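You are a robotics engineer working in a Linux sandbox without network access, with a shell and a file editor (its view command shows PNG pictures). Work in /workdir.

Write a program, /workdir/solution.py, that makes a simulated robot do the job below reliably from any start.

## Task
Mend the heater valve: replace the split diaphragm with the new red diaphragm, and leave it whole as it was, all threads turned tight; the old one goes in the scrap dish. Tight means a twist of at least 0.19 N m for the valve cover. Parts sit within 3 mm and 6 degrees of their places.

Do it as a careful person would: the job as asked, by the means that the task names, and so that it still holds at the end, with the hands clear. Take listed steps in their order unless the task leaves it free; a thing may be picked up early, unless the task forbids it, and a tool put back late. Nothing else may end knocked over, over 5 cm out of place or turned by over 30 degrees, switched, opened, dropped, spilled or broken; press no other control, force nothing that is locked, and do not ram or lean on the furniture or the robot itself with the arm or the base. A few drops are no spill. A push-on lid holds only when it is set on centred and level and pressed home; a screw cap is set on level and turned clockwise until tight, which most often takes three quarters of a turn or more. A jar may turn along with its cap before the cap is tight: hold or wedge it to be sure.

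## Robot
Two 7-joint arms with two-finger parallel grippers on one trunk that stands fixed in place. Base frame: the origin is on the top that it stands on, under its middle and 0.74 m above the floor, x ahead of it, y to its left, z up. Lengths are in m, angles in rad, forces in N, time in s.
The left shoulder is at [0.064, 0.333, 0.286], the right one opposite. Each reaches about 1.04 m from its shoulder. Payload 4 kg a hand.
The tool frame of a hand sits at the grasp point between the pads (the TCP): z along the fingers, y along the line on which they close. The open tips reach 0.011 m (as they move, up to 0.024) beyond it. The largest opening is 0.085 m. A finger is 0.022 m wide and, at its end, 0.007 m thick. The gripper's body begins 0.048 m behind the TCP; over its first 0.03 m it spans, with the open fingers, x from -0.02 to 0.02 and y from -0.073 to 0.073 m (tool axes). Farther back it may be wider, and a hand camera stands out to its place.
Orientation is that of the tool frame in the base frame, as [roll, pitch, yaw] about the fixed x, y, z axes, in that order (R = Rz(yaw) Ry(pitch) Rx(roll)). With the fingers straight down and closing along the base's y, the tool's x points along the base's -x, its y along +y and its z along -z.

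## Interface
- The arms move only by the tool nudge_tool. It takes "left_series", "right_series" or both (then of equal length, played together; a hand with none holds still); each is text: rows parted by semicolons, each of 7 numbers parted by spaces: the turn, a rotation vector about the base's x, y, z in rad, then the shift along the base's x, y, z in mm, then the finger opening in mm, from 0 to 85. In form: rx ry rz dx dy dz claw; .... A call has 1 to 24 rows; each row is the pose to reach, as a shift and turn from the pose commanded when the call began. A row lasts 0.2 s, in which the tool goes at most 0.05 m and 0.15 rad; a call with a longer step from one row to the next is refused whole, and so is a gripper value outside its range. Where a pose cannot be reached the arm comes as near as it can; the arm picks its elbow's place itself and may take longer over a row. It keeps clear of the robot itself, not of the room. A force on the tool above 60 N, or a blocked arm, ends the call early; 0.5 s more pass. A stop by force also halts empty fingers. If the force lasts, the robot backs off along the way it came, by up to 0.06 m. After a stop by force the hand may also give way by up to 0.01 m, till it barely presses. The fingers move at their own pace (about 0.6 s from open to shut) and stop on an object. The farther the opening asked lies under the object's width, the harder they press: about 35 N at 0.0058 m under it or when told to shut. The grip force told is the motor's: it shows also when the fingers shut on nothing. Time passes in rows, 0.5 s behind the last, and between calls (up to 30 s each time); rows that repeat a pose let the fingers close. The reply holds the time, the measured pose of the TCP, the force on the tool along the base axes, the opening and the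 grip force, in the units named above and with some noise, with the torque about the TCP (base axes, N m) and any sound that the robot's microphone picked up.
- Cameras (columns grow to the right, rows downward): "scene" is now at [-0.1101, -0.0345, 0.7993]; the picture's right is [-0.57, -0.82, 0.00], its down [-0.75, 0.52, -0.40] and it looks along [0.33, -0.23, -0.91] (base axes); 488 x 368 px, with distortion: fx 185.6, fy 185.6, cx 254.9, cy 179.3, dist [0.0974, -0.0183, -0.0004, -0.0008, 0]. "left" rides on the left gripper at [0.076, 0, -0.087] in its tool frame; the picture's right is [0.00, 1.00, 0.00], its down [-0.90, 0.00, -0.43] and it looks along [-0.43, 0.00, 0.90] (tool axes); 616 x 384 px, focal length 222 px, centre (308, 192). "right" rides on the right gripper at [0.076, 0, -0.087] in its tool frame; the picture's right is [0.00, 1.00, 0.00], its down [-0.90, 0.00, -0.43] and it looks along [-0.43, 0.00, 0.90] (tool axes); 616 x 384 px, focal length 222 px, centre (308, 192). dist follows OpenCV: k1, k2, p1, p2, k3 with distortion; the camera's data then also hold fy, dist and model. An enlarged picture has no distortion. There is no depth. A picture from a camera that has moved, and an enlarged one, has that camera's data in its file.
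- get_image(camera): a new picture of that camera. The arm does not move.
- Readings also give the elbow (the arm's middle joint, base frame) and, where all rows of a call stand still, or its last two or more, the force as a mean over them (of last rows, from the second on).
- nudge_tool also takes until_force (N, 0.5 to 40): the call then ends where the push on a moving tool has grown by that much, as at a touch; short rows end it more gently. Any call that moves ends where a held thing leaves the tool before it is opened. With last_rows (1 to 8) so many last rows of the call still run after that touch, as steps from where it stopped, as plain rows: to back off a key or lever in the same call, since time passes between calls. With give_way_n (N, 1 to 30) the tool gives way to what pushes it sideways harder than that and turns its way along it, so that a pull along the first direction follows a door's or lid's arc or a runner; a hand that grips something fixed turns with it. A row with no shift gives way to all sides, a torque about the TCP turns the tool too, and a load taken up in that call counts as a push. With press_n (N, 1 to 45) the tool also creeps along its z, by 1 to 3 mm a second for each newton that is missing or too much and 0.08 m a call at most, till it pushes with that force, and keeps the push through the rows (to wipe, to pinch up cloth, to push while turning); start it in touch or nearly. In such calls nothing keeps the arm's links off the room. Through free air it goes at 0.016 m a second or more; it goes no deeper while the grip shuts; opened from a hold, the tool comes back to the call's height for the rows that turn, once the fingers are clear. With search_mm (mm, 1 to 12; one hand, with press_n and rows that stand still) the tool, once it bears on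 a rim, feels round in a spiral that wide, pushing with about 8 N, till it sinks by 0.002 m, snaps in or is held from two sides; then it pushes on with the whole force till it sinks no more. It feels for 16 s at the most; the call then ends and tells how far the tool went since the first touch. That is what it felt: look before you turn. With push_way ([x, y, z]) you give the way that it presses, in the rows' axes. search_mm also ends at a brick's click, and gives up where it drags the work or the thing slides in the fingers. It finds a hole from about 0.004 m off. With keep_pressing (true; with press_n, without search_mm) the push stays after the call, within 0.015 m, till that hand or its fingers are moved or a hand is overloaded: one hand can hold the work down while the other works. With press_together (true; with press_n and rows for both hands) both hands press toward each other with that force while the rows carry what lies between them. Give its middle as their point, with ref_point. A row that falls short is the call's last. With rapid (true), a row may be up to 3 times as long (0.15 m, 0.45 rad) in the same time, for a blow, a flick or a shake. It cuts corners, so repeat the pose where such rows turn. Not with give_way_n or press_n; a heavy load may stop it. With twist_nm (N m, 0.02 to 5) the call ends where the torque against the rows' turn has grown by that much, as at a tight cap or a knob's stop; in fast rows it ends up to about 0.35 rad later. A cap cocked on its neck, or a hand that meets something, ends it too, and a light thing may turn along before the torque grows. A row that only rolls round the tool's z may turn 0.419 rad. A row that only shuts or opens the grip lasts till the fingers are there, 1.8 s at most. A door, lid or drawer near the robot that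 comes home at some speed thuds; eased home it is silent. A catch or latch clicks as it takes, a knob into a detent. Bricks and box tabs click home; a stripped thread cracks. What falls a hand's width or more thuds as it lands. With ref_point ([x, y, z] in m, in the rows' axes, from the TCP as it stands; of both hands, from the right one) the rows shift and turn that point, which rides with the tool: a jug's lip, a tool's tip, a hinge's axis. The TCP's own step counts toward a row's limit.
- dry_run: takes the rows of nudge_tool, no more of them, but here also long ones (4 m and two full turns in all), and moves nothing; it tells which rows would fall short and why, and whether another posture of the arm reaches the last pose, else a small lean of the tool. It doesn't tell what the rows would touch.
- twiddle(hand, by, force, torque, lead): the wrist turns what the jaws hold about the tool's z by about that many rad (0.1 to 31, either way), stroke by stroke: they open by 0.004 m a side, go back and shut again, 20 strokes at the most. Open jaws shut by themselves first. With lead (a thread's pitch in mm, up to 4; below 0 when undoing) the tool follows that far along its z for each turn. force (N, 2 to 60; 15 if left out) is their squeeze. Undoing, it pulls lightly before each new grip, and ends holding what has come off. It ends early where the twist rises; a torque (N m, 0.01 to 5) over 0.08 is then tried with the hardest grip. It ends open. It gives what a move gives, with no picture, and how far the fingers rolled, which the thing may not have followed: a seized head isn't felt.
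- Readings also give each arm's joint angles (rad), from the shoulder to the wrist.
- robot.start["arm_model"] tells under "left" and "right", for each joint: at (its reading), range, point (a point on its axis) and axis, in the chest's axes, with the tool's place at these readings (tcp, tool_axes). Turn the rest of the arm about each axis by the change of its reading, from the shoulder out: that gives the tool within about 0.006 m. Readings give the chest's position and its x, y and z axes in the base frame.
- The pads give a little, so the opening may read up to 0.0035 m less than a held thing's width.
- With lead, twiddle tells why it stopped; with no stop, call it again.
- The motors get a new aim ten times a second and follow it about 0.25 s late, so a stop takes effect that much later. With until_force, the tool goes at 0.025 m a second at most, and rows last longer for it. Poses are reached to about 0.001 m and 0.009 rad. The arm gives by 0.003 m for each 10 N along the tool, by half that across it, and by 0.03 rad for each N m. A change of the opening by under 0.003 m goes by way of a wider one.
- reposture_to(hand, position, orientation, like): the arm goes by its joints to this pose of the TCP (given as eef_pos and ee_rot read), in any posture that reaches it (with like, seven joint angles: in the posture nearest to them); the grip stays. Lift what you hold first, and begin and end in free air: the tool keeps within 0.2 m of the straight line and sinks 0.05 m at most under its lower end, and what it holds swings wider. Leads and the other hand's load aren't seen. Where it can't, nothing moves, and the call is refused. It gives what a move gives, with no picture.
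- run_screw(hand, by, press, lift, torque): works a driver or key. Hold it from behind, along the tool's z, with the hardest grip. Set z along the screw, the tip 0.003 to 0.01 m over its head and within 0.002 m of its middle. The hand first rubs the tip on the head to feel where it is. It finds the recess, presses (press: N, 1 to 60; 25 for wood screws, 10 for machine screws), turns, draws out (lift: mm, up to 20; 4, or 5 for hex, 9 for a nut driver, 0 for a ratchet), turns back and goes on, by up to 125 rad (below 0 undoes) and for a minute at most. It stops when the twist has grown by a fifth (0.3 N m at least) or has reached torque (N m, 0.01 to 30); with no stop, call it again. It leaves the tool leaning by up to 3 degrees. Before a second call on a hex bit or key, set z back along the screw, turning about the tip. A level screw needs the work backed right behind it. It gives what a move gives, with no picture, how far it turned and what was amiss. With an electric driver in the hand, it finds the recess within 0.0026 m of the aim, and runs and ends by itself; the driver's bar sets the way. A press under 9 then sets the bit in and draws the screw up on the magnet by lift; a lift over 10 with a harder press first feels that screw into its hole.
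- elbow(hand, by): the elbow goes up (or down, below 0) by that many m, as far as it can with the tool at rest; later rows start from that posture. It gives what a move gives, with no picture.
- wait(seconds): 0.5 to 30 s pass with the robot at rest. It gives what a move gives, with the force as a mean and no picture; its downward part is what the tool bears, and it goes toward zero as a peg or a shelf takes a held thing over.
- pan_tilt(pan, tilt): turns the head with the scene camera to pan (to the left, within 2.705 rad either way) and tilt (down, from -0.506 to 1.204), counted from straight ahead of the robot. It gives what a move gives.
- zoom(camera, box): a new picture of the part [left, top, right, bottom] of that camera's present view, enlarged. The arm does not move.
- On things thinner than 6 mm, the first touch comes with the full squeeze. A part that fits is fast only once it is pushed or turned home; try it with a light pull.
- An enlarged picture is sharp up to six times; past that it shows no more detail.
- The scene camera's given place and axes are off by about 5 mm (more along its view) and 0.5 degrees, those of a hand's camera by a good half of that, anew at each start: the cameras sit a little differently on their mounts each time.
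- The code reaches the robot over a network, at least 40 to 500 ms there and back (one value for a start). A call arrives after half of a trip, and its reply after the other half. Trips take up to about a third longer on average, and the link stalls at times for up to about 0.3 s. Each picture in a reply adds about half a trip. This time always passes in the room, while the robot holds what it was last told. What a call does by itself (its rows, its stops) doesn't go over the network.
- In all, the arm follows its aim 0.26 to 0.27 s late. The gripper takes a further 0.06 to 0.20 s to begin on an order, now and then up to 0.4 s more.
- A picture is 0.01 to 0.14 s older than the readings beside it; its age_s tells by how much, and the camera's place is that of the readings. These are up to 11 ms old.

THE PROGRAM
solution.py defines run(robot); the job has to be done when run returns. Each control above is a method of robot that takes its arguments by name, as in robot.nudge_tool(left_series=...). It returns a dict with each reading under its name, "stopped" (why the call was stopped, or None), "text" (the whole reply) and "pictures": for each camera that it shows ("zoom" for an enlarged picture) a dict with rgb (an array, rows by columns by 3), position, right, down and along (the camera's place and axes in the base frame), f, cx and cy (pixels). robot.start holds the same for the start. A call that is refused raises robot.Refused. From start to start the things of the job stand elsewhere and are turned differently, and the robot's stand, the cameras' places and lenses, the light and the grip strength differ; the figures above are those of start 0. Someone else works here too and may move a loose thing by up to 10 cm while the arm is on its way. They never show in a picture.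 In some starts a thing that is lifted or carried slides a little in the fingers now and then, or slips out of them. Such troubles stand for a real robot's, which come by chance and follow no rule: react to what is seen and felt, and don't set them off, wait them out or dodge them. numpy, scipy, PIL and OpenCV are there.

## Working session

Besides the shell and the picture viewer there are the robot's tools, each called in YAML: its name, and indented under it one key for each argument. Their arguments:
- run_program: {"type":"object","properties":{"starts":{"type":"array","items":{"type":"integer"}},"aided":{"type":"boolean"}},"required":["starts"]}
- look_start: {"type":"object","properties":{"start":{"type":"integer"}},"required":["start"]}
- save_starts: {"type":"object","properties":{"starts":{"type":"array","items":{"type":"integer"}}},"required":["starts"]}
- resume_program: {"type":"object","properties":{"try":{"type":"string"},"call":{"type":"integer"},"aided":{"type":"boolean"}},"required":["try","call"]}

Start 0 reads:
time: 0.0
left_eef_pos: [0.452, -0.0843, 0.2566]
left_ee_rot: [-3.141, 0.0, -3.141]
left_wrist_force: [0.5, 0.1, -0.8]
left_moment: [0.0, -0.01, -0.03]
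left_grip_width: 0.0852
left_gripper_force: 0.0
left_joint angles: [0.902, 0.667, 0.188, 1.072, -0.117, 1.414, 2.407]
left_elbow: [0.2247, 0.1289, 0.6143]
right_eef_pos: [0.4244, -0.4618, 0.3346]
right_ee_rot: [-3.141, 0.002, 3.142]
right_wrist_force: [-0.1, -0.5, -0.2]
right_moment: [-0.01, 0.03, -0.01]
right_grip_width: 0.0852
right_gripper_force: 0.1
right_joint angles: [0.344, 0.229, 0.883, 1.585, -0.178, 1.412, -2.587]
right_elbow: [0.1578, -0.3063, 0.6954]
chest position: [0.0001, 0.0001, 0.2858]
chest axes: [[1.0, 0.0, 0.0], [0.0, 1.0, 0.0], [0.0, 0.0, 1.0]]
head pan, tilt: [-0.606, 1.155]
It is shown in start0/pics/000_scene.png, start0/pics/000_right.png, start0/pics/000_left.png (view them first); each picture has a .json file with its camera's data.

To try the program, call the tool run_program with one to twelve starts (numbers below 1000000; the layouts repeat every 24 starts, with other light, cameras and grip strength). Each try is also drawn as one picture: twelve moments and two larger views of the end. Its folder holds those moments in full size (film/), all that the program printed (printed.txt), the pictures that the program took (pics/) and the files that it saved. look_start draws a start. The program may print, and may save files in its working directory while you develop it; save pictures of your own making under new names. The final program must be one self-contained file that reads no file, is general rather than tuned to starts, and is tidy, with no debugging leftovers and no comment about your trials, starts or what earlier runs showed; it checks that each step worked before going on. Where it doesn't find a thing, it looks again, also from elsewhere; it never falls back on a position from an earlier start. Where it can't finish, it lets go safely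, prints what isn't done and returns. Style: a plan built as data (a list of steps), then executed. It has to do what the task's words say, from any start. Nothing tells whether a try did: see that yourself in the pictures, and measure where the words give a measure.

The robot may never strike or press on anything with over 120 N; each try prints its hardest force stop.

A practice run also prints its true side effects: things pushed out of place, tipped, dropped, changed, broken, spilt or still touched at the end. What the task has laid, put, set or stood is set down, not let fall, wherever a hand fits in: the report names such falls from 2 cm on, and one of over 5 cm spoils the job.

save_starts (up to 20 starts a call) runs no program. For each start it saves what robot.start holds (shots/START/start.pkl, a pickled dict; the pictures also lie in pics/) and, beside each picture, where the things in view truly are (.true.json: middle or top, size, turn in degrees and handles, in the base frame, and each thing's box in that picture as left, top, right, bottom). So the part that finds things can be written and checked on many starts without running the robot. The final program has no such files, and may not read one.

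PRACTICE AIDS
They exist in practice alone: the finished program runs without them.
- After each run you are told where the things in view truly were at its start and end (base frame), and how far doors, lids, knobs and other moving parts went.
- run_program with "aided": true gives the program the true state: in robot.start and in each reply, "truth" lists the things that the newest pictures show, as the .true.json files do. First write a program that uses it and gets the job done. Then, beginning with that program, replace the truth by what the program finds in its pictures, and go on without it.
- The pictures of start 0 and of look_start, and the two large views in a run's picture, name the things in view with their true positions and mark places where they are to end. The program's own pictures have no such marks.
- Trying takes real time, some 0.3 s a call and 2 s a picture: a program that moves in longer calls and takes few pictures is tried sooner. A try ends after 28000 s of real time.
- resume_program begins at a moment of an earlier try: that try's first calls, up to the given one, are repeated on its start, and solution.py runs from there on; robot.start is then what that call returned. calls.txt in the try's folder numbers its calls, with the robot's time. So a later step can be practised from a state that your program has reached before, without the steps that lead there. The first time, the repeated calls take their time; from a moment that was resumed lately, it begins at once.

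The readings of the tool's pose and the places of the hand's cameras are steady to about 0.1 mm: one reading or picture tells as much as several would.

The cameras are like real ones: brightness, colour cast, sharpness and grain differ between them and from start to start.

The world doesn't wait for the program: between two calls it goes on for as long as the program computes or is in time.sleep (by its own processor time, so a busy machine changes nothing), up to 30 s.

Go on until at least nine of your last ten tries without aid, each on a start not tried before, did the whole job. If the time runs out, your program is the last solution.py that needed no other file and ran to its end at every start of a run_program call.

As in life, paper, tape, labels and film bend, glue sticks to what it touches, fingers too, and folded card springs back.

```bash
cd /workdir; ls -laR . | head -50; cat start0/pics/*.json; nproc; python3 --version
```

```text
.:
total 16
drwxr-xr-x  4 agent agent 4096 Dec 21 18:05 .
drwxr-xr-x 22 root  root  4096 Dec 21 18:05 ..
drwxr-xr-x  2 agent agent 4096 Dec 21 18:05 pics
drwxr-xr-x  3 agent agent 4096 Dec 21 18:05 start0

./pics:
total 8
drwxr-xr-x 2 agent agent 4096 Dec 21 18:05 .
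drwxr-xr-x 4 agent agent 4096 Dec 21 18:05 ..

./start0:
total 12
drwxr-xr-x 3 agent agent 4096 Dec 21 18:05 .
drwxr-xr-x 4 agent agent 4096 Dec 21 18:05 ..
drwxr-xr-x 2 agent agent 4096 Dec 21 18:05 pics

./start0/pics:
total 876
drwxr-xr-x 2 agent agent   4096 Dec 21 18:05 .
drwxr-xr-x 3 agent agent   4096 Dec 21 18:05 ..
-rw-r--r-- 1 agent agent    194 Jan  1  1970 000_left.json
-rw-r--r-- 1 agent agent 328031 Jan  1  1970 000_left.png
-rw-r--r-- 1 agent agent    197 Jan  1  1970 000_right.json
-rw-r--r-- 1 agent agent 292351 Jan  1  1970 000_right.png
-rw-r--r-- 1 agent agent    281 Jan  1  1970 000_scene.json
-rw-r--r-- 1 agent agent 248523 Jan  1  1970 000_scene.png
{"position": [0.3759, -0.0848, 0.3435], "right": [0.0, 1.0, -0.0012], "down": [0.9033, 0.0005, 0.4291], "along": [0.4291, -0.0011, -0.9033], "f": 221.9, "cx": 308.0, "cy": 192.0, "age_s": 0.097}{"position": [0.3479, -0.4606, 0.4214], "right": [-0.0001, 1.0, -0.002], "down": [0.9031, 0.0009, 0.4295], "along": [0.4295, -0.0017, -0.9031], "f": 221.9, "cx": 308.0, "cy": 192.0, "age_s": 0.095}{"position": [-0.1101, -0.0345, 0.7993], "right": [-0.5688, -0.8225, 0.0], "down": [-0.7525, 0.5203, -0.4038], "along": [0.3321, -0.2296, -0.9149], "f": 185.6, "cx": 254.9, "cy": 179.3, "fy": 185.6, "dist": [0.0974, -0.0183, -0.0004, -0.0008, 0], "model": "radial", "age_s": 0.085}2
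Python 3.13.15
```

View /workdir/start0/pics/000_scene.png

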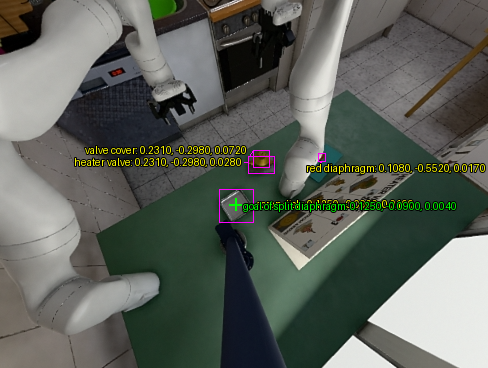

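View /workdir/start0/pics/000_right.png

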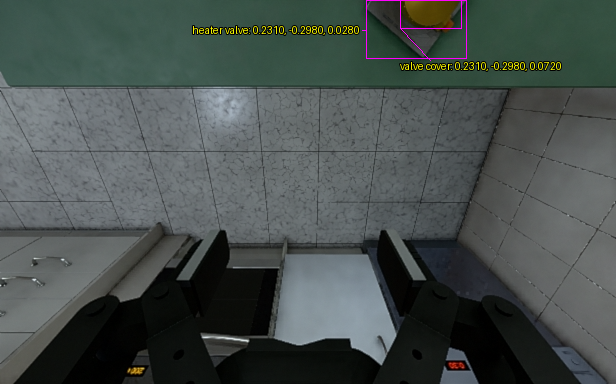

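View /workdir/start0/pics/000_left.png

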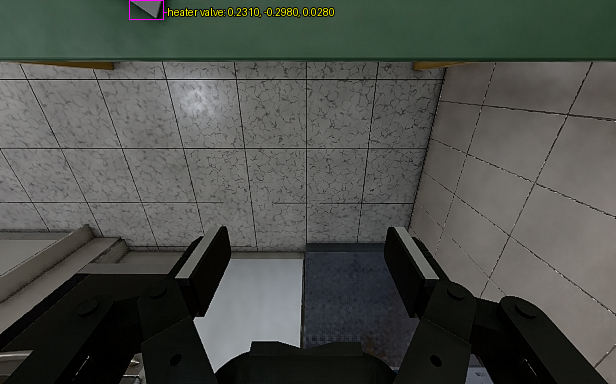

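save_starts:
  starts: [0,1,2,3,4,5,6,7,8,9,10,11]

```text
shots/0: start.pkl, pics/000_scene.true.json, pics/000_right.true.json, pics/000_left.true.json
shots/1: start.pkl, pics/000_scene.true.json, pics/000_right.true.json, pics/000_left.true.json
shots/2: start.pkl, pics/000_scene.true.json, pics/000_right.true.json, pics/000_left.true.json
shots/3: start.pkl, pics/000_scene.true.json, pics/000_right.true.json, pics/000_left.true.json
shots/4: start.pkl, pics/000_scene.true.json, pics/000_right.true.json, pics/000_left.true.json
shots/5: start.pkl, pics/000_scene.true.json, pics/000_right.true.json, pics/000_left.true.json
shots/6: start.pkl, pics/000_scene.true.json, pics/000_right.true.json, pics/000_left.true.json
shots/7: start.pkl, pics/000_scene.true.json, pics/000_right.true.json, pics/000_left.true.json
shots/8: start.pkl, pics/000_scene.true.json, pics/000_right.true.json, pics/000_left.true.json
shots/9: start.pkl, pics/000_scene.true.json, pics/000_right.true.json, pics/000_left.true.json
shots/10: start.pkl, pics/000_scene.true.json, pics/000_right.true.json, pics/000_left.true.json
shots/11: start.pkl, pics/000_scene.true.json, pics/000_right.true.json, pics/000_left.true.json
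```

look_start:
  start: 1

```text
time: 0.0
left_eef_pos: [0.4598, -0.0028, 0.3647]
left_ee_rot: [-3.142, 0.0, -3.142]
left_wrist_force: [-0.2, -0.2, 0.5]
left_moment: [-0.03, 0.0, -0.02]
left_grip_width: 0.0854
left_gripper_force: 0.0
left_joint angles: [0.618, 0.52, -0.148, 0.984, 0.073, 1.642, 2.4]
left_elbow: [0.2322, 0.214, 0.6518]
right_eef_pos: [0.403, -0.4803, 0.2856]
right_ee_rot: [-3.141, 0.0, 3.142]
right_wrist_force: [0.3, 0.5, -0.4]
right_moment: [0.05, 0.01, 0.0]
right_grip_width: 0.0855
right_gripper_force: 0.1
right_joint angles: [0.187, 0.211, 0.742, 1.742, -0.15, 1.246, -2.55]
right_elbow: [0.152, -0.3198, 0.6934]
chest position: [0.0002, 0.0002, 0.2856]
chest axes: [[1.0, 0.0, 0.0], [0.0, 1.0, 0.0], [0.0, 0.0, 1.0]]
pictures: runs/002_start1/pics/000_scene.png, runs/002_start1/pics/000_right.png, runs/002_start1/pics/000_left.png
```

```bash
cd /workdir; cat shots/0/pics/000_scene.true.json; echo; python3 -c "
import pickle
d=pickle.load(open('shots/0/start.pkl','rb'))
for k,v in d.items():
    if k=='pictures':
        for c,p in v.items(): print(c,{a:(b if a!='rgb' else b.shape) for a,b in p.items()})
    else: print(k,repr(v))
"; for i in 0 1 2 3 4 5 6 7 8 9 10 11; do echo $i; python3 -c "
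import json
for t in json.load(open('shots/$i/pics/000_scene.true.json')): print('  ',t)
"; done
```

```text
{"time_s": 0.0, "things": [{"name": "heater valve", "centre": [0.231, -0.298, 0.028], "size": [0.12, 0.09, 0.056], "yaw": 57.0, "tilt": 0, "foot_top_z": [0.0, 0.056], "box": [248, 156, 274, 173]}, {"name": "red diaphragm", "centre": [0.108, -0.552, 0.017], "size": [0.057, 0.057, 0.018], "yaw": 81.0, "tilt": 0, "foot_top_z": [0.008, 0.026], "box": [318, 153, 325, 161]}, {"name": "valve cover", "centre": [0.231, -0.298, 0.072], "size": [0.075, 0.075, 0.054], "yaw": 57.0, "tilt": 0, "foot_top_z": [0.045, 0.099], "box": [253, 150, 269, 167]}, {"name": "scrap", "top": [0.125, -0.09, 0.004], "size": [0.104, 0.104], "yaw": 90.0}, {"name": "scrap dish", "centre": [0.125, -0.09, 0.01], "size": [0.11, 0.11, 0.02], "yaw": 90.0, "tilt": 0, "foot_top_z": [0.0, 0.02], "box": [219, 189, 253, 222]}]}
stopped None
text 'time: 0.0\nleft_eef_pos: [0.452, -0.0843, 0.2566]\nleft_ee_rot: [-3.141, 0.0, -3.141]\nleft_wrist_force: [0.5, 0.1, -0.8]\nleft_moment: [0.0, -0.01, -0.03]\nleft_grip_width: 0.0852\nleft_gripper_force: 0.0\nleft_joint angles: [0.902, 0.667, 0.188, 1.072, -0.117, 1.414, 2.407]\nleft_elbow: [0.2247, 0.1289, 0.6143]\nright_eef_pos: [0.4244, -0.4618, 0.3346]\nright_ee_rot: [-3.141, 0.002, 3.142]\nright_wrist_force: [-0.1, -0.5, -0.2]\nright_moment: [-0.01, 0.03, -0.01]\nright_grip_width: 0.0852\nright_gripper_force: 0.1\nright_joint angles: [0.344, 0.229, 0.883, 1.585, -0.178, 1.412, -2.587]\nright_elbow: [0.1578, -0.3063, 0.6954]\nchest position: [0.0001, 0.0001, 0.2858]\nchest axes: [[1.0, 0.0, 0.0], [0.0, 1.0, 0.0], [0.0, 0.0, 1.0]]\nhead pan, tilt: [-0.606, 1.155]'
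time 0.0
left_eef_pos [0.452, -0.0843, 0.2566]
left_ee_rot [-3.141, 0.0, -3.141]
left_wrist_force [0.5, 0.1, -0.8]
left_moment [0.0, -0.01, -0.03]
left_grip_width 0.0852
left_gripper_force 0.0
left_joint angles [0.902, 0.667, 0.188, 1.072, -0.117, 1.414, 2.407]
left_elbow [0.2247, 0.1289, 0.6143]
right_eef_pos [0.4244, -0.4618, 0.3346]
right_ee_rot [-3.141, 0.002, 3.142]
right_wrist_force [-0.1, -0.5, -0.2]
right_moment [-0.01, 0.03, -0.01]
right_grip_width 0.0852
right_gripper_force 0.1
right_joint angles [0.344, 0.229, 0.883, 1.585, -0.178, 1.412, -2.587]
right_elbow [0.1578, -0.3063, 0.6954]
chest position [0.0001, 0.0001, 0.2858]
chest axes [[1.0, 0.0, 0.0], [0.0, 1.0, 0.0], [0.0, 0.0, 1.0]]
head pan, tilt [-0.606, 1.155]
scene {'position': array([-0.1101, -0.0345,  0.7993]), 'right': array([-0.5688, -0.8225,  0.    ]), 'down': array([-0.7525,  0.5203, -0.4038]), 'along': array([ 0.3321, -0.2296, -0.9149]), 'f': 185.6, 'cx': 254.9, 'cy': 179.3, 'fy': 185.6, 'dist': array([ 0.0974, -0.0183, -0.0004, -0.0008,  0.    ]), 'model': 'radial', 'age_s': 0.085, 'rgb': (368, 488, 3)}
right {'position': array([ 0.3479, -0.4606,  0.4214]), 'right': array([-1.e-04,  1.e+00, -2.e-03]), 'down': array([9.031e-01, 9.000e-04, 4.295e-01]), 'along': array([ 0.4295, -0.0017, -0.9031]), 'f': 221.9, 'cx': 308.0, 'cy': 192.0, 'age_s': 0.095, 'rgb': (384, 616, 3)}
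left {'position': array([ 0.3759, -0.0848,  0.3435]), 'right': array([ 0.    ,  1.    , -0.0012]), 'down': array([9.033e-01, 5.000e-04, 4.291e-01]), 'along': array([ 0.4291, -0.0011, -0.9033]), 'f': 221.9, 'cx': 308.0, 'cy': 192.0, 'age_s': 0.097, 'rgb': (384, 616, 3)}
arm_model {'left': {'at': [0.90199, 0.66619, 0.18884, 1.07163, -0.11781, 1.41354, 2.40733], 'range': [[-3.05433, 3.05433], [-2.19911, 2.19911], [-3.05433, 3.05433], [0.03491, 2.53073], [-3.05433, 3.05433], [-2.04204, 2.04204], [-3.05433, 3.05433]], 'point': [[0.06, 0.33, -0.1283], [0.0642, 0.3333, 0.0], [0.1498, 0.2353, 0.1654], [0.2261, 0.1287, 0.3301], [0.3746, -0.0139, 0.2967], [0.4522, -0.0841, 0.2801], [0.452, -0.0842, 0.1127]], 'axis': [[0.0, 0.0, -1.0], [0.7845, 0.6201, 0.0], [0.3832, -0.4848, 0.7862], [0.6791, 0.7249, 0.116], [0.7332, -0.6618, -0.1566], [0.67, 0.7423, 0.0], [0.0, 0.0, -1.0]], 'slides': [False, False, False, False, False, False, False], 'tcp': [0.452, -0.0842, -0.0294], 'tool_axes': [[-1.0, -0.0001, 0.0], [-0.0001, 1.0, 0.0], [0.0, 0.0, -1.0]]}, 'right': {'at': [0.344, 0.22864, 0.88383, 1.58424, -0.1782, 1.41215, -2.58623], 'range': [[-3.05433, 3.05433], [-2.19911, 2.19911], [-3.05433, 3.05433], [0.03491, 2.53073], [-3.05433, 3.05433], [-2.04204, 2.04204], [-3.05433, 3.05433]], 'point': [[0.06, -0.33, -0.1283], [0.0618, -0.3351, 0.0], [0.1089, -0.325, 0.2049], [0.1569, -0.3035, 0.4087], [0.335, -0.4065, 0.3749], [0.424, -0.4615, 0.3583], [0.4242, -0.4615, 0.1909]], 'axis': [[0.0, 0.0, 1.0], [-0.3373, 0.9414, 0.0], [-0.2134, -0.0764, -0.974], [0.4951, 0.851, -0.1752], [-0.8393, 0.5205, 0.1568], [0.527, 0.8498, -0.0002], [-0.0009, 0.0008, 1.0]], 'slides': [False, False, False, False, False, False, False], 'tcp': [0.4244, -0.4616, 0.0488], 'tool_axes': [[-1.0, -0.0002, -0.0009], [-0.0002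, 1.0, -0.0008], [0.0009, -0.0008, -1.0]]}}
0
   time_s
   things
1
   time_s
   things
2
   time_s
   things
3
   time_s
   things
4
   time_s
   things
5
   time_s
   things
6
   time_s
   things
7
   time_s
   things
8
   time_s
   things
9
   time_s
   things
10
   time_s
   things
11
   time_s
   things
```

save_starts:
  starts: [12,13,14,15,16,17,18,19,20,21,22,23]

```text
shots/12: start.pkl, pics/000_scene.true.json, pics/000_right.true.json, pics/000_left.true.json
shots/13: start.pkl, pics/000_scene.true.json, pics/000_right.true.json, pics/000_left.true.json
shots/14: start.pkl, pics/000_scene.true.json, pics/000_right.true.json, pics/000_left.true.json
shots/15: start.pkl, pics/000_scene.true.json, pics/000_right.true.json, pics/000_left.true.json
shots/16: start.pkl, pics/000_scene.true.json, pics/000_right.true.json, pics/000_left.true.json
shots/17: start.pkl, pics/000_scene.true.json, pics/000_right.true.json, pics/000_left.true.json
shots/18: start.pkl, pics/000_scene.true.json, pics/000_right.true.json, pics/000_left.true.json
shots/19: start.pkl, pics/000_scene.true.json, pics/000_right.true.json, pics/000_left.true.json
shots/20: start.pkl, pics/000_scene.true.json, pics/000_right.true.json, pics/000_left.true.json
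shots/21: start.pkl, pics/000_scene.true.json, pics/000_right.true.json, pics/000_left.true.json
shots/22: start.pkl, pics/000_scene.true.json, pics/000_right.true.json, pics/000_left.true.json
shots/23: start.pkl, pics/000_scene.true.json, pics/000_right.true.json, pics/000_left.true.json
```

```bash
cd /workdir; cat > show_starts.py <<'E'
import json,pickle,numpy as np
from PIL import Image, ImageDraw
for i in range(24):
    d=pickle.load(open(f'shots/{i}/start.pkl','rb'))
    print(i,'L',d['left_eef_pos'],'R',d['right_eef_pos'],'head',d['head pan, tilt'],'cam',d['pictures']['scene']['position'],d['pictures']['scene']['f'],d['pictures']['scene']['rgb'].shape, d['pictures']['left']['f'],d['pictures']['left']['rgb'].shape)
    seen={}
    for c in ('scene','left','right'):
        for t in json.load(open(f'shots/{i}/pics/000_{c}.true.json'))['things']:
            seen.setdefault(t['name'],t)
    for n,t in sorted(seen.items()):
        if n!='scrap': print('    ',n,t.get('centre'),t['size'],t['yaw'],t.get('foot_top_z'))
for k in range(2):
    M=Image.new('RGB',(488*4,368*3))
    for j in range(12):
        im=Image.open(f'shots/{k*12+j}/pics/000_scene.png').convert('RGB'); ImageDraw.Draw(im).text((5,5),str(k*12+j),fill='yellow')
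        M.paste(im,(j%4*488,j//4*368))
    M.save(f'pics/m{k}.png')
E
python3 show_starts.py
```

```text
0 L [0.452, -0.0843, 0.2566] R [0.4244, -0.4618, 0.3346] head [-0.606, 1.155] cam [-0.1101 -0.0345  0.7993] 185.6 (368, 488, 3) 221.9 (384, 616, 3)
     heater valve [0.231, -0.298, 0.028] [0.12, 0.09, 0.056] 57.0 [0.0, 0.056]
     red diaphragm [0.108, -0.552, 0.017] [0.057, 0.057, 0.018] 81.0 [0.008, 0.026]
     scrap dish [0.125, -0.09, 0.01] [0.11, 0.11, 0.02] 90.0 [0.0, 0.02]
     valve cover [0.231, -0.298, 0.072] [0.075, 0.075, 0.054] 57.0 [0.045, 0.099]Traceback (most recent call last):
  File "/workdir/show_starts.py", line 5, in <module>
    print(i,'L',d['left_eef_pos'],'R',d['right_eef_pos'],'head',d['head pan, tilt'],'cam',d['pictures']['scene']['position'],d['pictures']['scene']['f'],d['pictures']['scene']['rgb'].shape, d['pictures']['left']['f'],d['pictures']['left']['rgb'].shape)
                                                                ~^^^^^^^^^^^^^^^^^^
KeyError: 'head pan, tilt'
```

View /workdir/pics/m0.png

```text
The path /workdir/pics/m0.png does not exist. Please provide a valid path.
```

View /workdir/pics/m1.png

```text
The path /workdir/pics/m1.png does not exist. Please provide a valid path.
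```

```bash
cd /workdir; sed -i "s/d\['head pan, tilt'\]/d.get('head pan, tilt')/" show_starts.py; python3 show_starts.py
```

```text
0 L [0.452, -0.0843, 0.2566] R [0.4244, -0.4618, 0.3346] head [-0.606, 1.155] cam [-0.1101 -0.0345  0.7993] 185.6 (368, 488, 3) 221.9 (384, 616, 3)
     heater valve [0.231, -0.298, 0.028] [0.12, 0.09, 0.056] 57.0 [0.0, 0.056]
     red diaphragm [0.108, -0.552, 0.017] [0.057, 0.057, 0.018] 81.0 [0.008, 0.026]
     scrap dish [0.125, -0.09, 0.01] [0.11, 0.11, 0.02] 90.0 [0.0, 0.02]
     valve cover [0.231, -0.298, 0.072] [0.075, 0.075, 0.054] 57.0 [0.045, 0.099]
1 L [0.4598, -0.0028, 0.3647] R [0.403, -0.4803, 0.2856] head None cam [ 0.2666 -0.9608  0.6232] 493.2 (368, 488, 3) 221.9 (384, 616, 3)
     heater valve [0.354, -0.272, 0.028] [0.12, 0.09, 0.056] -43.0 [0.0, 0.056]
     heater valve leaflet [0.487, -0.122, 0.133] [0.42, 0.193, 0.265] -47.0 [0.0, 0.265]
     push pin [0.354, -0.272, 0.081] [0.036, 0.036, 0.056] -43.0 [0.053, 0.109]
     red diaphragm [0.159, -0.088, 0.017] [0.057, 0.057, 0.018] -103.0 [0.008, 0.026]
     scrap dish [0.412, -0.454, 0.01] [0.11, 0.11, 0.02] -37.0 [0.0, 0.02]
     valve cover [0.354, -0.272, 0.072] [0.075, 0.075, 0.054] -43.0 [0.045, 0.099]
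2 L [0.4592, -0.021, 0.3647] R [0.363, -0.4998, 0.3279] head None cam [ 0.3672 -0.4617  0.933 ] 502.6 (368, 488, 3) 221.9 (384, 616, 3)
     heater valve [0.263, -0.206, 0.028] [0.12, 0.09, 0.056] -38.0 [0.0, 0.056]
     heater valve leaflet [0.338, 0.103, 0.133] [0.42, 0.193, 0.265] -7.0 [0.0, 0.265]
     push pin [0.263, -0.206, 0.081] [0.036, 0.036, 0.056] -38.0 [0.053, 0.109]
     red diaphragm [0.077, -0.153, 0.017] [0.057, 0.057, 0.018] -125.0 [0.008, 0.026]
     scrap dish [0.462, -0.15, 0.01] [0.11, 0.11, 0.02] -3.0 [0.0, 0.02]
     valve cover [0.263, -0.206, 0.072] [0.075, 0.075, 0.054] -38.0 [0.045, 0.099]
3 L [0.4221, 0.1821, 0.3131] R [0.4953, -0.2238, 0.2756] head None cam [0.6967 0.0243 0.9235] 481.4 (368, 488, 3) 221.9 (384, 616, 3)
     heater valve [0.459, -0.014, 0.028] [0.12, 0.09, 0.056] 96.0 [0.0, 0.056]
     heater valve leaflet [0.179, -0.01, 0.133] [0.42, 0.193, 0.265] 92.0 [0.0, 0.265]
     push pin [0.459, -0.014, 0.081] [0.036, 0.036, 0.056] 96.0 [0.053, 0.109]
     red diaphragm [0.45, -0.198, 0.017] [0.057, 0.057, 0.018] -121.0 [0.008, 0.026]
     repair mat [0.405, -0.237, 0.004] [0.2, 0.18, 0.008] 87.0 [0.0, 0.008]
     scrap dish [0.438, 0.169, 0.01] [0.11, 0.11, 0.02] 85.0 [0.0, 0.02]
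     valve cover [0.459, -0.014, 0.072] [0.075, 0.075, 0.054] 96.0 [0.045, 0.099]
4 L [0.4153, 0.4698, 0.3254] R [0.372, 0.0564, 0.363] head None cam [0.269  0.8024 0.8558] 455.4 (368, 488, 3) 221.9 (384, 616, 3)
     heater valve [0.183, 0.26, 0.028] [0.12, 0.09, 0.056] -172.0 [0.0, 0.056]
     heater valve leaflet [0.323, 0.081, 0.133] [0.42, 0.193, 0.265] -133.0 [0.0, 0.265]
     red diaphragm [0.277, 0.514, 0.017] [0.057, 0.057, 0.018] -70.0 [0.008, 0.026]
     repair mat [0.3, 0.501, 0.004] [0.2, 0.18, 0.008] -104.0 [0.0, 0.008]
     valve cover [0.183, 0.26, 0.072] [0.075, 0.075, 0.054] -172.0 [0.045, 0.099]
5 L [0.4763, 0.5367, 0.3219] R [0.3753, 0.0275, 0.2932] head None cam [0.5135 0.4089 0.9954] 400.4 (368, 488, 3) 221.9 (384, 616, 3)
     heater valve [0.298, 0.168, 0.028] [0.12, 0.09, 0.056] 154.0 [0.0, 0.056]
     heater valve leaflet [0.364, -0.104, 0.133] [0.42, 0.193, 0.265] 161.0 [0.0, 0.265]
     push pin [0.298, 0.168, 0.081] [0.036, 0.036, 0.056] 154.0 [0.053, 0.109]
     red diaphragm [0.467, 0.214, 0.017] [0.057, 0.057, 0.018] -131.0 [0.008, 0.026]
     repair mat [0.548, 0.234, 0.004] [0.2, 0.18, 0.008] 177.0 [0.0, 0.008]
     scrap dish [0.13, 0.159, 0.01] [0.11, 0.11, 0.02] 170.0 [0.0, 0.02]
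     valve cover [0.298, 0.168, 0.072] [0.075, 0.075, 0.054] 154.0 [0.045, 0.099]
6 L [0.3776, 0.4466, 0.3351] R [0.3758, 0.0167, 0.263] head None cam [-0.0323 -0.0147  0.9049] 381.5 (368, 488, 3) 221.9 (384, 616, 3)
     heater valve [0.268, 0.286, 0.028] [0.12, 0.09, 0.056] -134.0 [0.0, 0.056]
     heater valve leaflet [0.455, 0.28, 0.133] [0.42, 0.193, 0.265] -90.0 [0.0, 0.265]
     push pin [0.268, 0.286, 0.081] [0.036, 0.036, 0.056] -134.0 [0.053, 0.109]
     red diaphragm [0.192, 0.424, 0.017] [0.057, 0.057, 0.018] -80.0 [0.008, 0.026]
     repair mat [0.202, 0.511, 0.004] [0.2, 0.18, 0.008] -82.0 [0.0, 0.008]
     scrap dish [0.203, 0.078, 0.01] [0.11, 0.11, 0.02] -84.0 [0.0, 0.02]
     valve cover [0.268, 0.286, 0.072] [0.075, 0.075, 0.054] -134.0 [0.045, 0.099]
7 L [0.4595, -0.0166, 0.3647] R [0.3821, -0.4407, 0.349] head None cam [-0.1995 -0.2285  0.8107] 429.9 (368, 488, 3) 221.9 (384, 616, 3)
     heater valve [0.338, -0.289, 0.028] [0.12, 0.09, 0.056] -31.0 [0.0, 0.056]
     heater valve leaflet [0.423, -0.078, 0.133] [0.42, 0.193, 0.265] -51.0 [0.0, 0.265]
     push pin [0.338, -0.289, 0.081] [0.036, 0.036, 0.056] -31.0 [0.053, 0.109]
     red diaphragm [0.251, -0.198, 0.015] [0.057, 0.057, 0.018] 76.0 [-0.003, 0.033]
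     scrap dish [0.408, -0.471, 0.01] [0.11, 0.11, 0.02] -42.0 [0.0, 0.02]
     valve cover [0.338, -0.289, 0.072] [0.075, 0.075, 0.054] -31.0 [0.045, 0.099]
8 L [0.4191, 0.5978, 0.3531] R [0.375, 0.0315, 0.3424] head None cam [-0.1975 -0.0873  0.8823] 467.9 (368, 488, 3) 221.9 (384, 616, 3)
     heater valve [0.279, 0.282, 0.028] [0.12, 0.09, 0.056] -90.0 [0.0, 0.056]
     heater valve leaflet [0.446, 0.206, 0.133] [0.42, 0.193, 0.265] -91.0 [0.0, 0.265]
     push pin [0.279, 0.282, 0.081] [0.036, 0.036, 0.056] -90.0 [0.053, 0.109]
     red diaphragm [0.165, 0.333, 0.009] [0.057, 0.057, 0.018] 32.0 [0.0, 0.018]
     repair mat [0.188, 0.507, 0.004] [0.2, 0.18, 0.008] -99.0 [0.0, 0.008]
     scrap dish [0.125, 0.087, 0.01] [0.11, 0.11, 0.02] -87.0 [0.0, 0.02]
     valve cover [0.279, 0.282, 0.072] [0.075, 0.075, 0.054] -90.0 [0.045, 0.099]
9 L [0.4595, -0.0165, 0.3647] R [0.4222, -0.4633, 0.3423] head None cam [ 0.1992 -0.5217  0.9654] 307.9 (368, 488, 3) 221.9 (384, 616, 3)
     heater valve [0.326, -0.252, 0.028] [0.12, 0.09, 0.056] 5.0 [0.0, 0.056]
     heater valve leaflet [0.479, -0.132, 0.133] [0.42, 0.193, 0.265] -46.0 [0.0, 0.265]
     push pin [0.326, -0.252, 0.081] [0.036, 0.036, 0.056] 5.0 [0.053, 0.109]
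     red diaphragm [0.153, -0.219, 0.017] [0.057, 0.057, 0.018] -8.0 [0.008, 0.026]
     scrap dish [0.414, -0.449, 0.01] [0.11, 0.11, 0.02] -45.0 [0.0, 0.02]
     valve cover [0.326, -0.252, 0.072] [0.075, 0.075, 0.054] 5.0 [0.045, 0.099]
10 L [0.4637, 0.5504, 0.3263] R [0.3755, 0.0245, 0.3373] head None cam [0.909 0.428 0.686] 441.2 (368, 488, 3) 221.9 (384, 616, 3)
     heater valve [0.286, 0.266, 0.028] [0.12, 0.09, 0.056] -173.0 [0.0, 0.056]
     heater valve leaflet [0.323, -0.098, 0.133] [0.42, 0.193, 0.265] 177.0 [0.0, 0.265]
     push pin [0.286, 0.266, 0.081] [0.036, 0.036, 0.056] -173.0 [0.053, 0.109]
     red diaphragm [0.247, 0.064, 0.009] [0.057, 0.057, 0.018] -65.0 [0.0, 0.018]
     repair mat [0.575, 0.171, 0.004] [0.2, 0.18, 0.008] 151.0 [0.0, 0.008]
     scrap dish [0.131, 0.139, 0.01] [0.11, 0.11, 0.02] 171.0 [0.0, 0.02]
     valve cover [0.286, 0.266, 0.072] [0.075, 0.075, 0.054] -173.0 [0.045, 0.099]
11 L [0.474, 0.5404, 0.2832] R [0.3754, 0.0215, 0.2939] head None cam [-0.022  -0.235   0.8362] 419.9 (368, 488, 3) 221.9 (384, 616, 3)
     heater valve [0.229, 0.304, 0.028] [0.12, 0.09, 0.056] -88.0 [0.0, 0.056]
     heater valve leaflet [0.431, 0.277, 0.133] [0.42, 0.193, 0.265] -84.0 [0.0, 0.265]
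     push pin [0.229, 0.304, 0.081] [0.036, 0.036, 0.056] -88.0 [0.053, 0.109]
     red diaphragm [0.235, 0.481, 0.017] [0.057, 0.057, 0.018] 39.0 [0.008, 0.026]
     repair mat [0.175, 0.49, 0.004] [0.2, 0.18, 0.008] -90.0 [0.0, 0.008]
     scrap dish [0.13, 0.079, 0.01] [0.11, 0.11, 0.02] -96.0 [0.0, 0.02]
     valve cover [0.229, 0.304, 0.072] [0.075, 0.075, 0.054] -88.0 [0.045, 0.099]
12 L [0.4396, 0.5457, 0.2776] R [0.3742, 0.0373, 0.2937] head None cam [0.4598 0.424  0.9467] 415.8 (368, 488, 3) 221.9 (384, 616, 3)
     heater valve [0.326, 0.203, 0.028] [0.12, 0.09, 0.056] 151.0 [0.0, 0.056]
     heater valve leaflet [0.357, -0.107, 0.133] [0.42, 0.193, 0.265] -169.0 [0.0, 0.265]
     push pin [0.326, 0.203, 0.081] [0.036, 0.036, 0.056] 151.0 [0.053, 0.109]
     red diaphragm [0.509, 0.202, 0.017] [0.057, 0.057, 0.018] 7.0 [0.008, 0.026]
     repair mat [0.54, 0.175, 0.004] [0.2, 0.18, 0.008] 180.0 [0.0, 0.008]
     scrap dish [0.13, 0.176, 0.01] [0.11, 0.11, 0.02] -164.0 [0.0, 0.02]
     valve cover [0.326, 0.203, 0.072] [0.075, 0.075, 0.054] 151.0 [0.045, 0.099]
13 L [0.4284, 0.4577, 0.33] R [0.3762, 0.0018, 0.2801] head None cam [-0.0247  0.3273  0.9042] 502.6 (368, 488, 3) 221.9 (384, 616, 3)
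     heater valve [0.355, 0.179, 0.028] [0.12, 0.09, 0.056] 172.0 [0.0, 0.056]
     heater valve leaflet [0.304, -0.107, 0.133] [0.42, 0.193, 0.265] -170.0 [0.0, 0.265]
     push pin [0.355, 0.179, 0.081] [0.036, 0.036, 0.056] 172.0 [0.053, 0.109]
     red diaphragm [0.249, 0.075, 0.009] [0.057, 0.057, 0.018] 108.0 [0.0, 0.018]
     repair mat [0.585, 0.137, 0.004] [0.2, 0.18, 0.008] -178.0 [0.0, 0.008]
     scrap dish [0.135, 0.167, 0.01] [0.11, 0.11, 0.02] -178.0 [0.0, 0.02]
     valve cover [0.355, 0.179, 0.072] [0.075, 0.075, 0.054] 172.0 [0.045, 0.099]
14 L [0.4553, -0.0653, 0.3641] R [0.4255, -0.6205, 0.3085] head None cam [-0.1699 -0.2015  0.7998] 430.4 (368, 488, 3) 221.9 (384, 616, 3)
     heater valve [0.346, -0.283, 0.028] [0.12, 0.09, 0.056] -53.0 [0.0, 0.056]
     heater valve leaflet [0.435, -0.095, 0.133] [0.42, 0.193, 0.265] -45.0 [0.0, 0.265]
     push pin [0.346, -0.283, 0.081] [0.036, 0.036, 0.056] -53.0 [0.053, 0.109]
     red diaphragm [0.252, -0.151, 0.015] [0.057, 0.057, 0.018] -122.0 [-0.002, 0.032]
     scrap dish [0.398, -0.475, 0.01] [0.11, 0.11, 0.02] -71.0 [0.0, 0.02]
     valve cover [0.346, -0.283, 0.072] [0.075, 0.075, 0.054] -53.0 [0.045, 0.099]
15 L [0.4585, -0.0337, 0.3648] R [0.4335, -0.5622, 0.2839] head None cam [-0.2115 -0.168   0.8157] 433.1 (368, 488, 3) 221.9 (384, 616, 3)
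     heater valve [0.351, -0.23, 0.028] [0.12, 0.09, 0.056] -37.0 [0.0, 0.056]
     heater valve leaflet [0.487, -0.129, 0.133] [0.42, 0.193, 0.265] -46.0 [0.0, 0.265]
     push pin [0.351, -0.23, 0.081] [0.036, 0.036, 0.056] -37.0 [0.053, 0.109]
     red diaphragm [0.152, -0.059, 0.017] [0.057, 0.057, 0.018] -37.0 [0.008, 0.026]
     scrap dish [0.402, -0.466, 0.01] [0.11, 0.11, 0.02] -23.0 [0.0, 0.02]
     valve cover [0.351, -0.23, 0.072] [0.075, 0.075, 0.054] -37.0 [0.045, 0.099]
16 L [0.4539, -0.0743, 0.3645] R [0.4772, -0.5549, 0.2638] head None cam [ 0.2624 -0.6543  0.9329] 466.8 (368, 488, 3) 221.9 (384, 616, 3)
     heater valve [0.352, -0.248, 0.028] [0.12, 0.09, 0.056] -44.0 [0.0, 0.056]
     heater valve leaflet [0.507, -0.15, 0.133] [0.42, 0.193, 0.265] -44.0 [0.0, 0.265]
     push pin [0.352, -0.248, 0.081] [0.036, 0.036, 0.056] -44.0 [0.053, 0.109]
     red diaphragm [0.138, -0.185, 0.017] [0.057, 0.057, 0.018] 133.0 [0.008, 0.026]
     scrap dish [0.422, -0.458, 0.01] [0.11, 0.11, 0.02] -44.0 [0.0, 0.02]
     valve cover [0.352, -0.248, 0.072] [0.075, 0.075, 0.054] -44.0 [0.045, 0.099]
17 L [0.3879, 0.4512, 0.3309] R [0.3757, 0.0221, 0.3472] head None cam [0.55   0.3857 0.9094] 502.6 (368, 488, 3) 221.9 (384, 616, 3)
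     heater valve [0.314, 0.179, 0.028] [0.12, 0.09, 0.056] 156.0 [0.0, 0.056]
     heater valve leaflet [0.334, -0.104, 0.133] [0.42, 0.193, 0.265] 177.0 [0.0, 0.265]
     push pin [0.314, 0.179, 0.081] [0.036, 0.036, 0.056] 156.0 [0.053, 0.109]
     red diaphragm [0.491, 0.057, 0.014] [0.057, 0.057, 0.018] -39.0 [-0.002, 0.029]
     repair mat [0.58, 0.139, 0.004] [0.2, 0.18, 0.008] 160.0 [0.0, 0.008]
     scrap dish [0.128, 0.139, 0.01] [0.11, 0.11, 0.02] 157.0 [0.0, 0.02]
     valve cover [0.314, 0.179, 0.072] [0.075, 0.075, 0.054] 156.0 [0.045, 0.099]
18 L [0.4016, 0.4815, 0.3251] R [0.3739, 0.0419, 0.3133] head None cam [-0.1929 -0.2933  0.6804] 463.9 (368, 488, 3) 221.9 (384, 616, 3)
     heater valve [0.176, 0.233, 0.028] [0.12, 0.09, 0.056] -91.0 [0.0, 0.056]
     heater valve leaflet [0.449, 0.325, 0.133] [0.42, 0.193, 0.265] -95.0 [0.0, 0.265]
     red diaphragm [0.286, 0.293, 0.009] [0.057, 0.057, 0.018] -8.0 [0.0, 0.018]
     repair mat [0.169, 0.535, 0.004] [0.2, 0.18, 0.008] -129.0 [0.0, 0.008]
     scrap dish [0.149, 0.082, 0.01] [0.11, 0.11, 0.02] -85.0 [0.0, 0.02]
     valve cover [0.176, 0.233, 0.072] [0.075, 0.075, 0.054] -91.0 [0.045, 0.099]
19 L [0.4596, -0.007, 0.3649] R [0.1645, -0.6537, 0.3278] head None cam [ 0.1374 -0.5297  0.9909] 428.7 (368, 488, 3) 221.9 (384, 616, 3)
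     heater valve [0.247, -0.363, 0.028] [0.12, 0.09, 0.056] -105.0 [0.0, 0.056]
     heater valve leaflet [0.452, -0.087, 0.133] [0.42, 0.193, 0.265] -47.0 [0.0, 0.265]
     push pin [0.247, -0.363, 0.081] [0.036, 0.036, 0.056] -105.0 [0.053, 0.109]
     red diaphragm [0.401, -0.276, 0.009] [0.057, 0.057, 0.018] 150.0 [0.0, 0.018]
     scrap dish [0.384, -0.491, 0.01] [0.11, 0.11, 0.02] -68.0 [0.0, 0.02]
     valve cover [0.247, -0.363, 0.072] [0.075, 0.075, 0.054] -105.0 [0.045, 0.099]
20 L [0.3589, 0.5142, 0.3583] R [0.3747, 0.0335, 0.3138] head None cam [0.3462 0.4281 0.9879] 410.4 (368, 488, 3) 221.9 (384, 616, 3)
     heater valve [0.315, 0.245, 0.028] [0.12, 0.09, 0.056] 137.0 [0.0, 0.056]
     heater valve leaflet [0.366, -0.109, 0.133] [0.42, 0.193, 0.265] 178.0 [0.0, 0.265]
     push pin [0.315, 0.245, 0.081] [0.036, 0.036, 0.056] 137.0 [0.053, 0.109]
     red diaphragm [0.267, 0.119, 0.009] [0.057, 0.057, 0.018] 108.0 [0.0, 0.018]
     repair mat [0.558, 0.254, 0.004] [0.2, 0.18, 0.008] 178.0 [0.0, 0.008]
     scrap dish [0.134, 0.156, 0.01] [0.11, 0.11, 0.02] -178.0 [0.0, 0.02]
     valve cover [0.315, 0.245, 0.072] [0.075, 0.075, 0.054] 137.0 [0.045, 0.099]
21 L [0.4597, -0.0028, 0.3647] R [0.4197, -0.4793, 0.3064] head None cam [ 0.5789 -0.7456  0.8259] 502.6 (368, 488, 3) 221.9 (384, 616, 3)
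     heater valve [0.281, -0.367, 0.028] [0.12, 0.09, 0.056] -62.0 [0.0, 0.056]
     heater valve leaflet [0.478, -0.12, 0.133] [0.42, 0.193, 0.265] -34.0 [0.0, 0.265]
     push pin [0.281, -0.367, 0.081] [0.036, 0.036, 0.056] -62.0 [0.053, 0.109]
     scrap dish [0.411, -0.456, 0.01] [0.11, 0.11, 0.02] -52.0 [0.0, 0.02]
     valve cover [0.281, -0.367, 0.072] [0.075, 0.075, 0.054] -62.0 [0.045, 0.099]
22 L [0.3941, 0.4464, 0.2908] R [0.3718, 0.058, 0.2719] head None cam [-0.1209 -0.264   0.7231] 472.0 (368, 488, 3) 221.9 (384, 616, 3)
     heater valve [0.231, 0.26, 0.028] [0.12, 0.09, 0.056] -105.0 [0.0, 0.056]
     heater valve leaflet [0.452, 0.23, 0.133] [0.42, 0.193, 0.265] -93.0 [0.0, 0.265]
     push pin [0.231, 0.26, 0.081] [0.036, 0.036, 0.056] -105.0 [0.053, 0.109]
     red diaphragm [0.279, 0.431, 0.014] [0.057, 0.057, 0.018] -82.0 [-0.001, 0.029]
     repair mat [0.175, 0.49, 0.004] [0.2, 0.18, 0.008] -90.0 [0.0, 0.008]
     scrap dish [0.149, 0.077, 0.01] [0.11, 0.11, 0.02] -87.0 [0.0, 0.02]
     valve cover [0.231, 0.26, 0.072] [0.075, 0.075, 0.054] -105.0 [0.045, 0.099]
23 L [0.3699, 0.4761, 0.332] R [0.3761, 0.0062, 0.3107] head None cam [0.4066 0.3984 0.9631] 502.6 (368, 488, 3) 221.9 (384, 616, 3)
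     heater valve [0.319, 0.227, 0.028] [0.12, 0.09, 0.056] -169.0 [0.0, 0.056]
     heater valve leaflet [0.346, -0.095, 0.133] [0.42, 0.193, 0.265] 176.0 [0.0, 0.265]
     push pin [0.319, 0.227, 0.081] [0.036, 0.036, 0.056] -169.0 [0.053, 0.109]
     red diaphragm [0.413, 0.109, 0.009] [0.057, 0.057, 0.018] 146.0 [0.0, 0.018]
     repair mat [0.556, 0.212, 0.004] [0.2, 0.18, 0.008] -161.0 [0.0, 0.008]
     scrap dish [0.138, 0.199, 0.01] [0.11, 0.11, 0.02] 173.0 [0.0, 0.02]
     valve cover [0.319, 0.227, 0.072] [0.075, 0.075, 0.054] -169.0 [0.045, 0.099]
```

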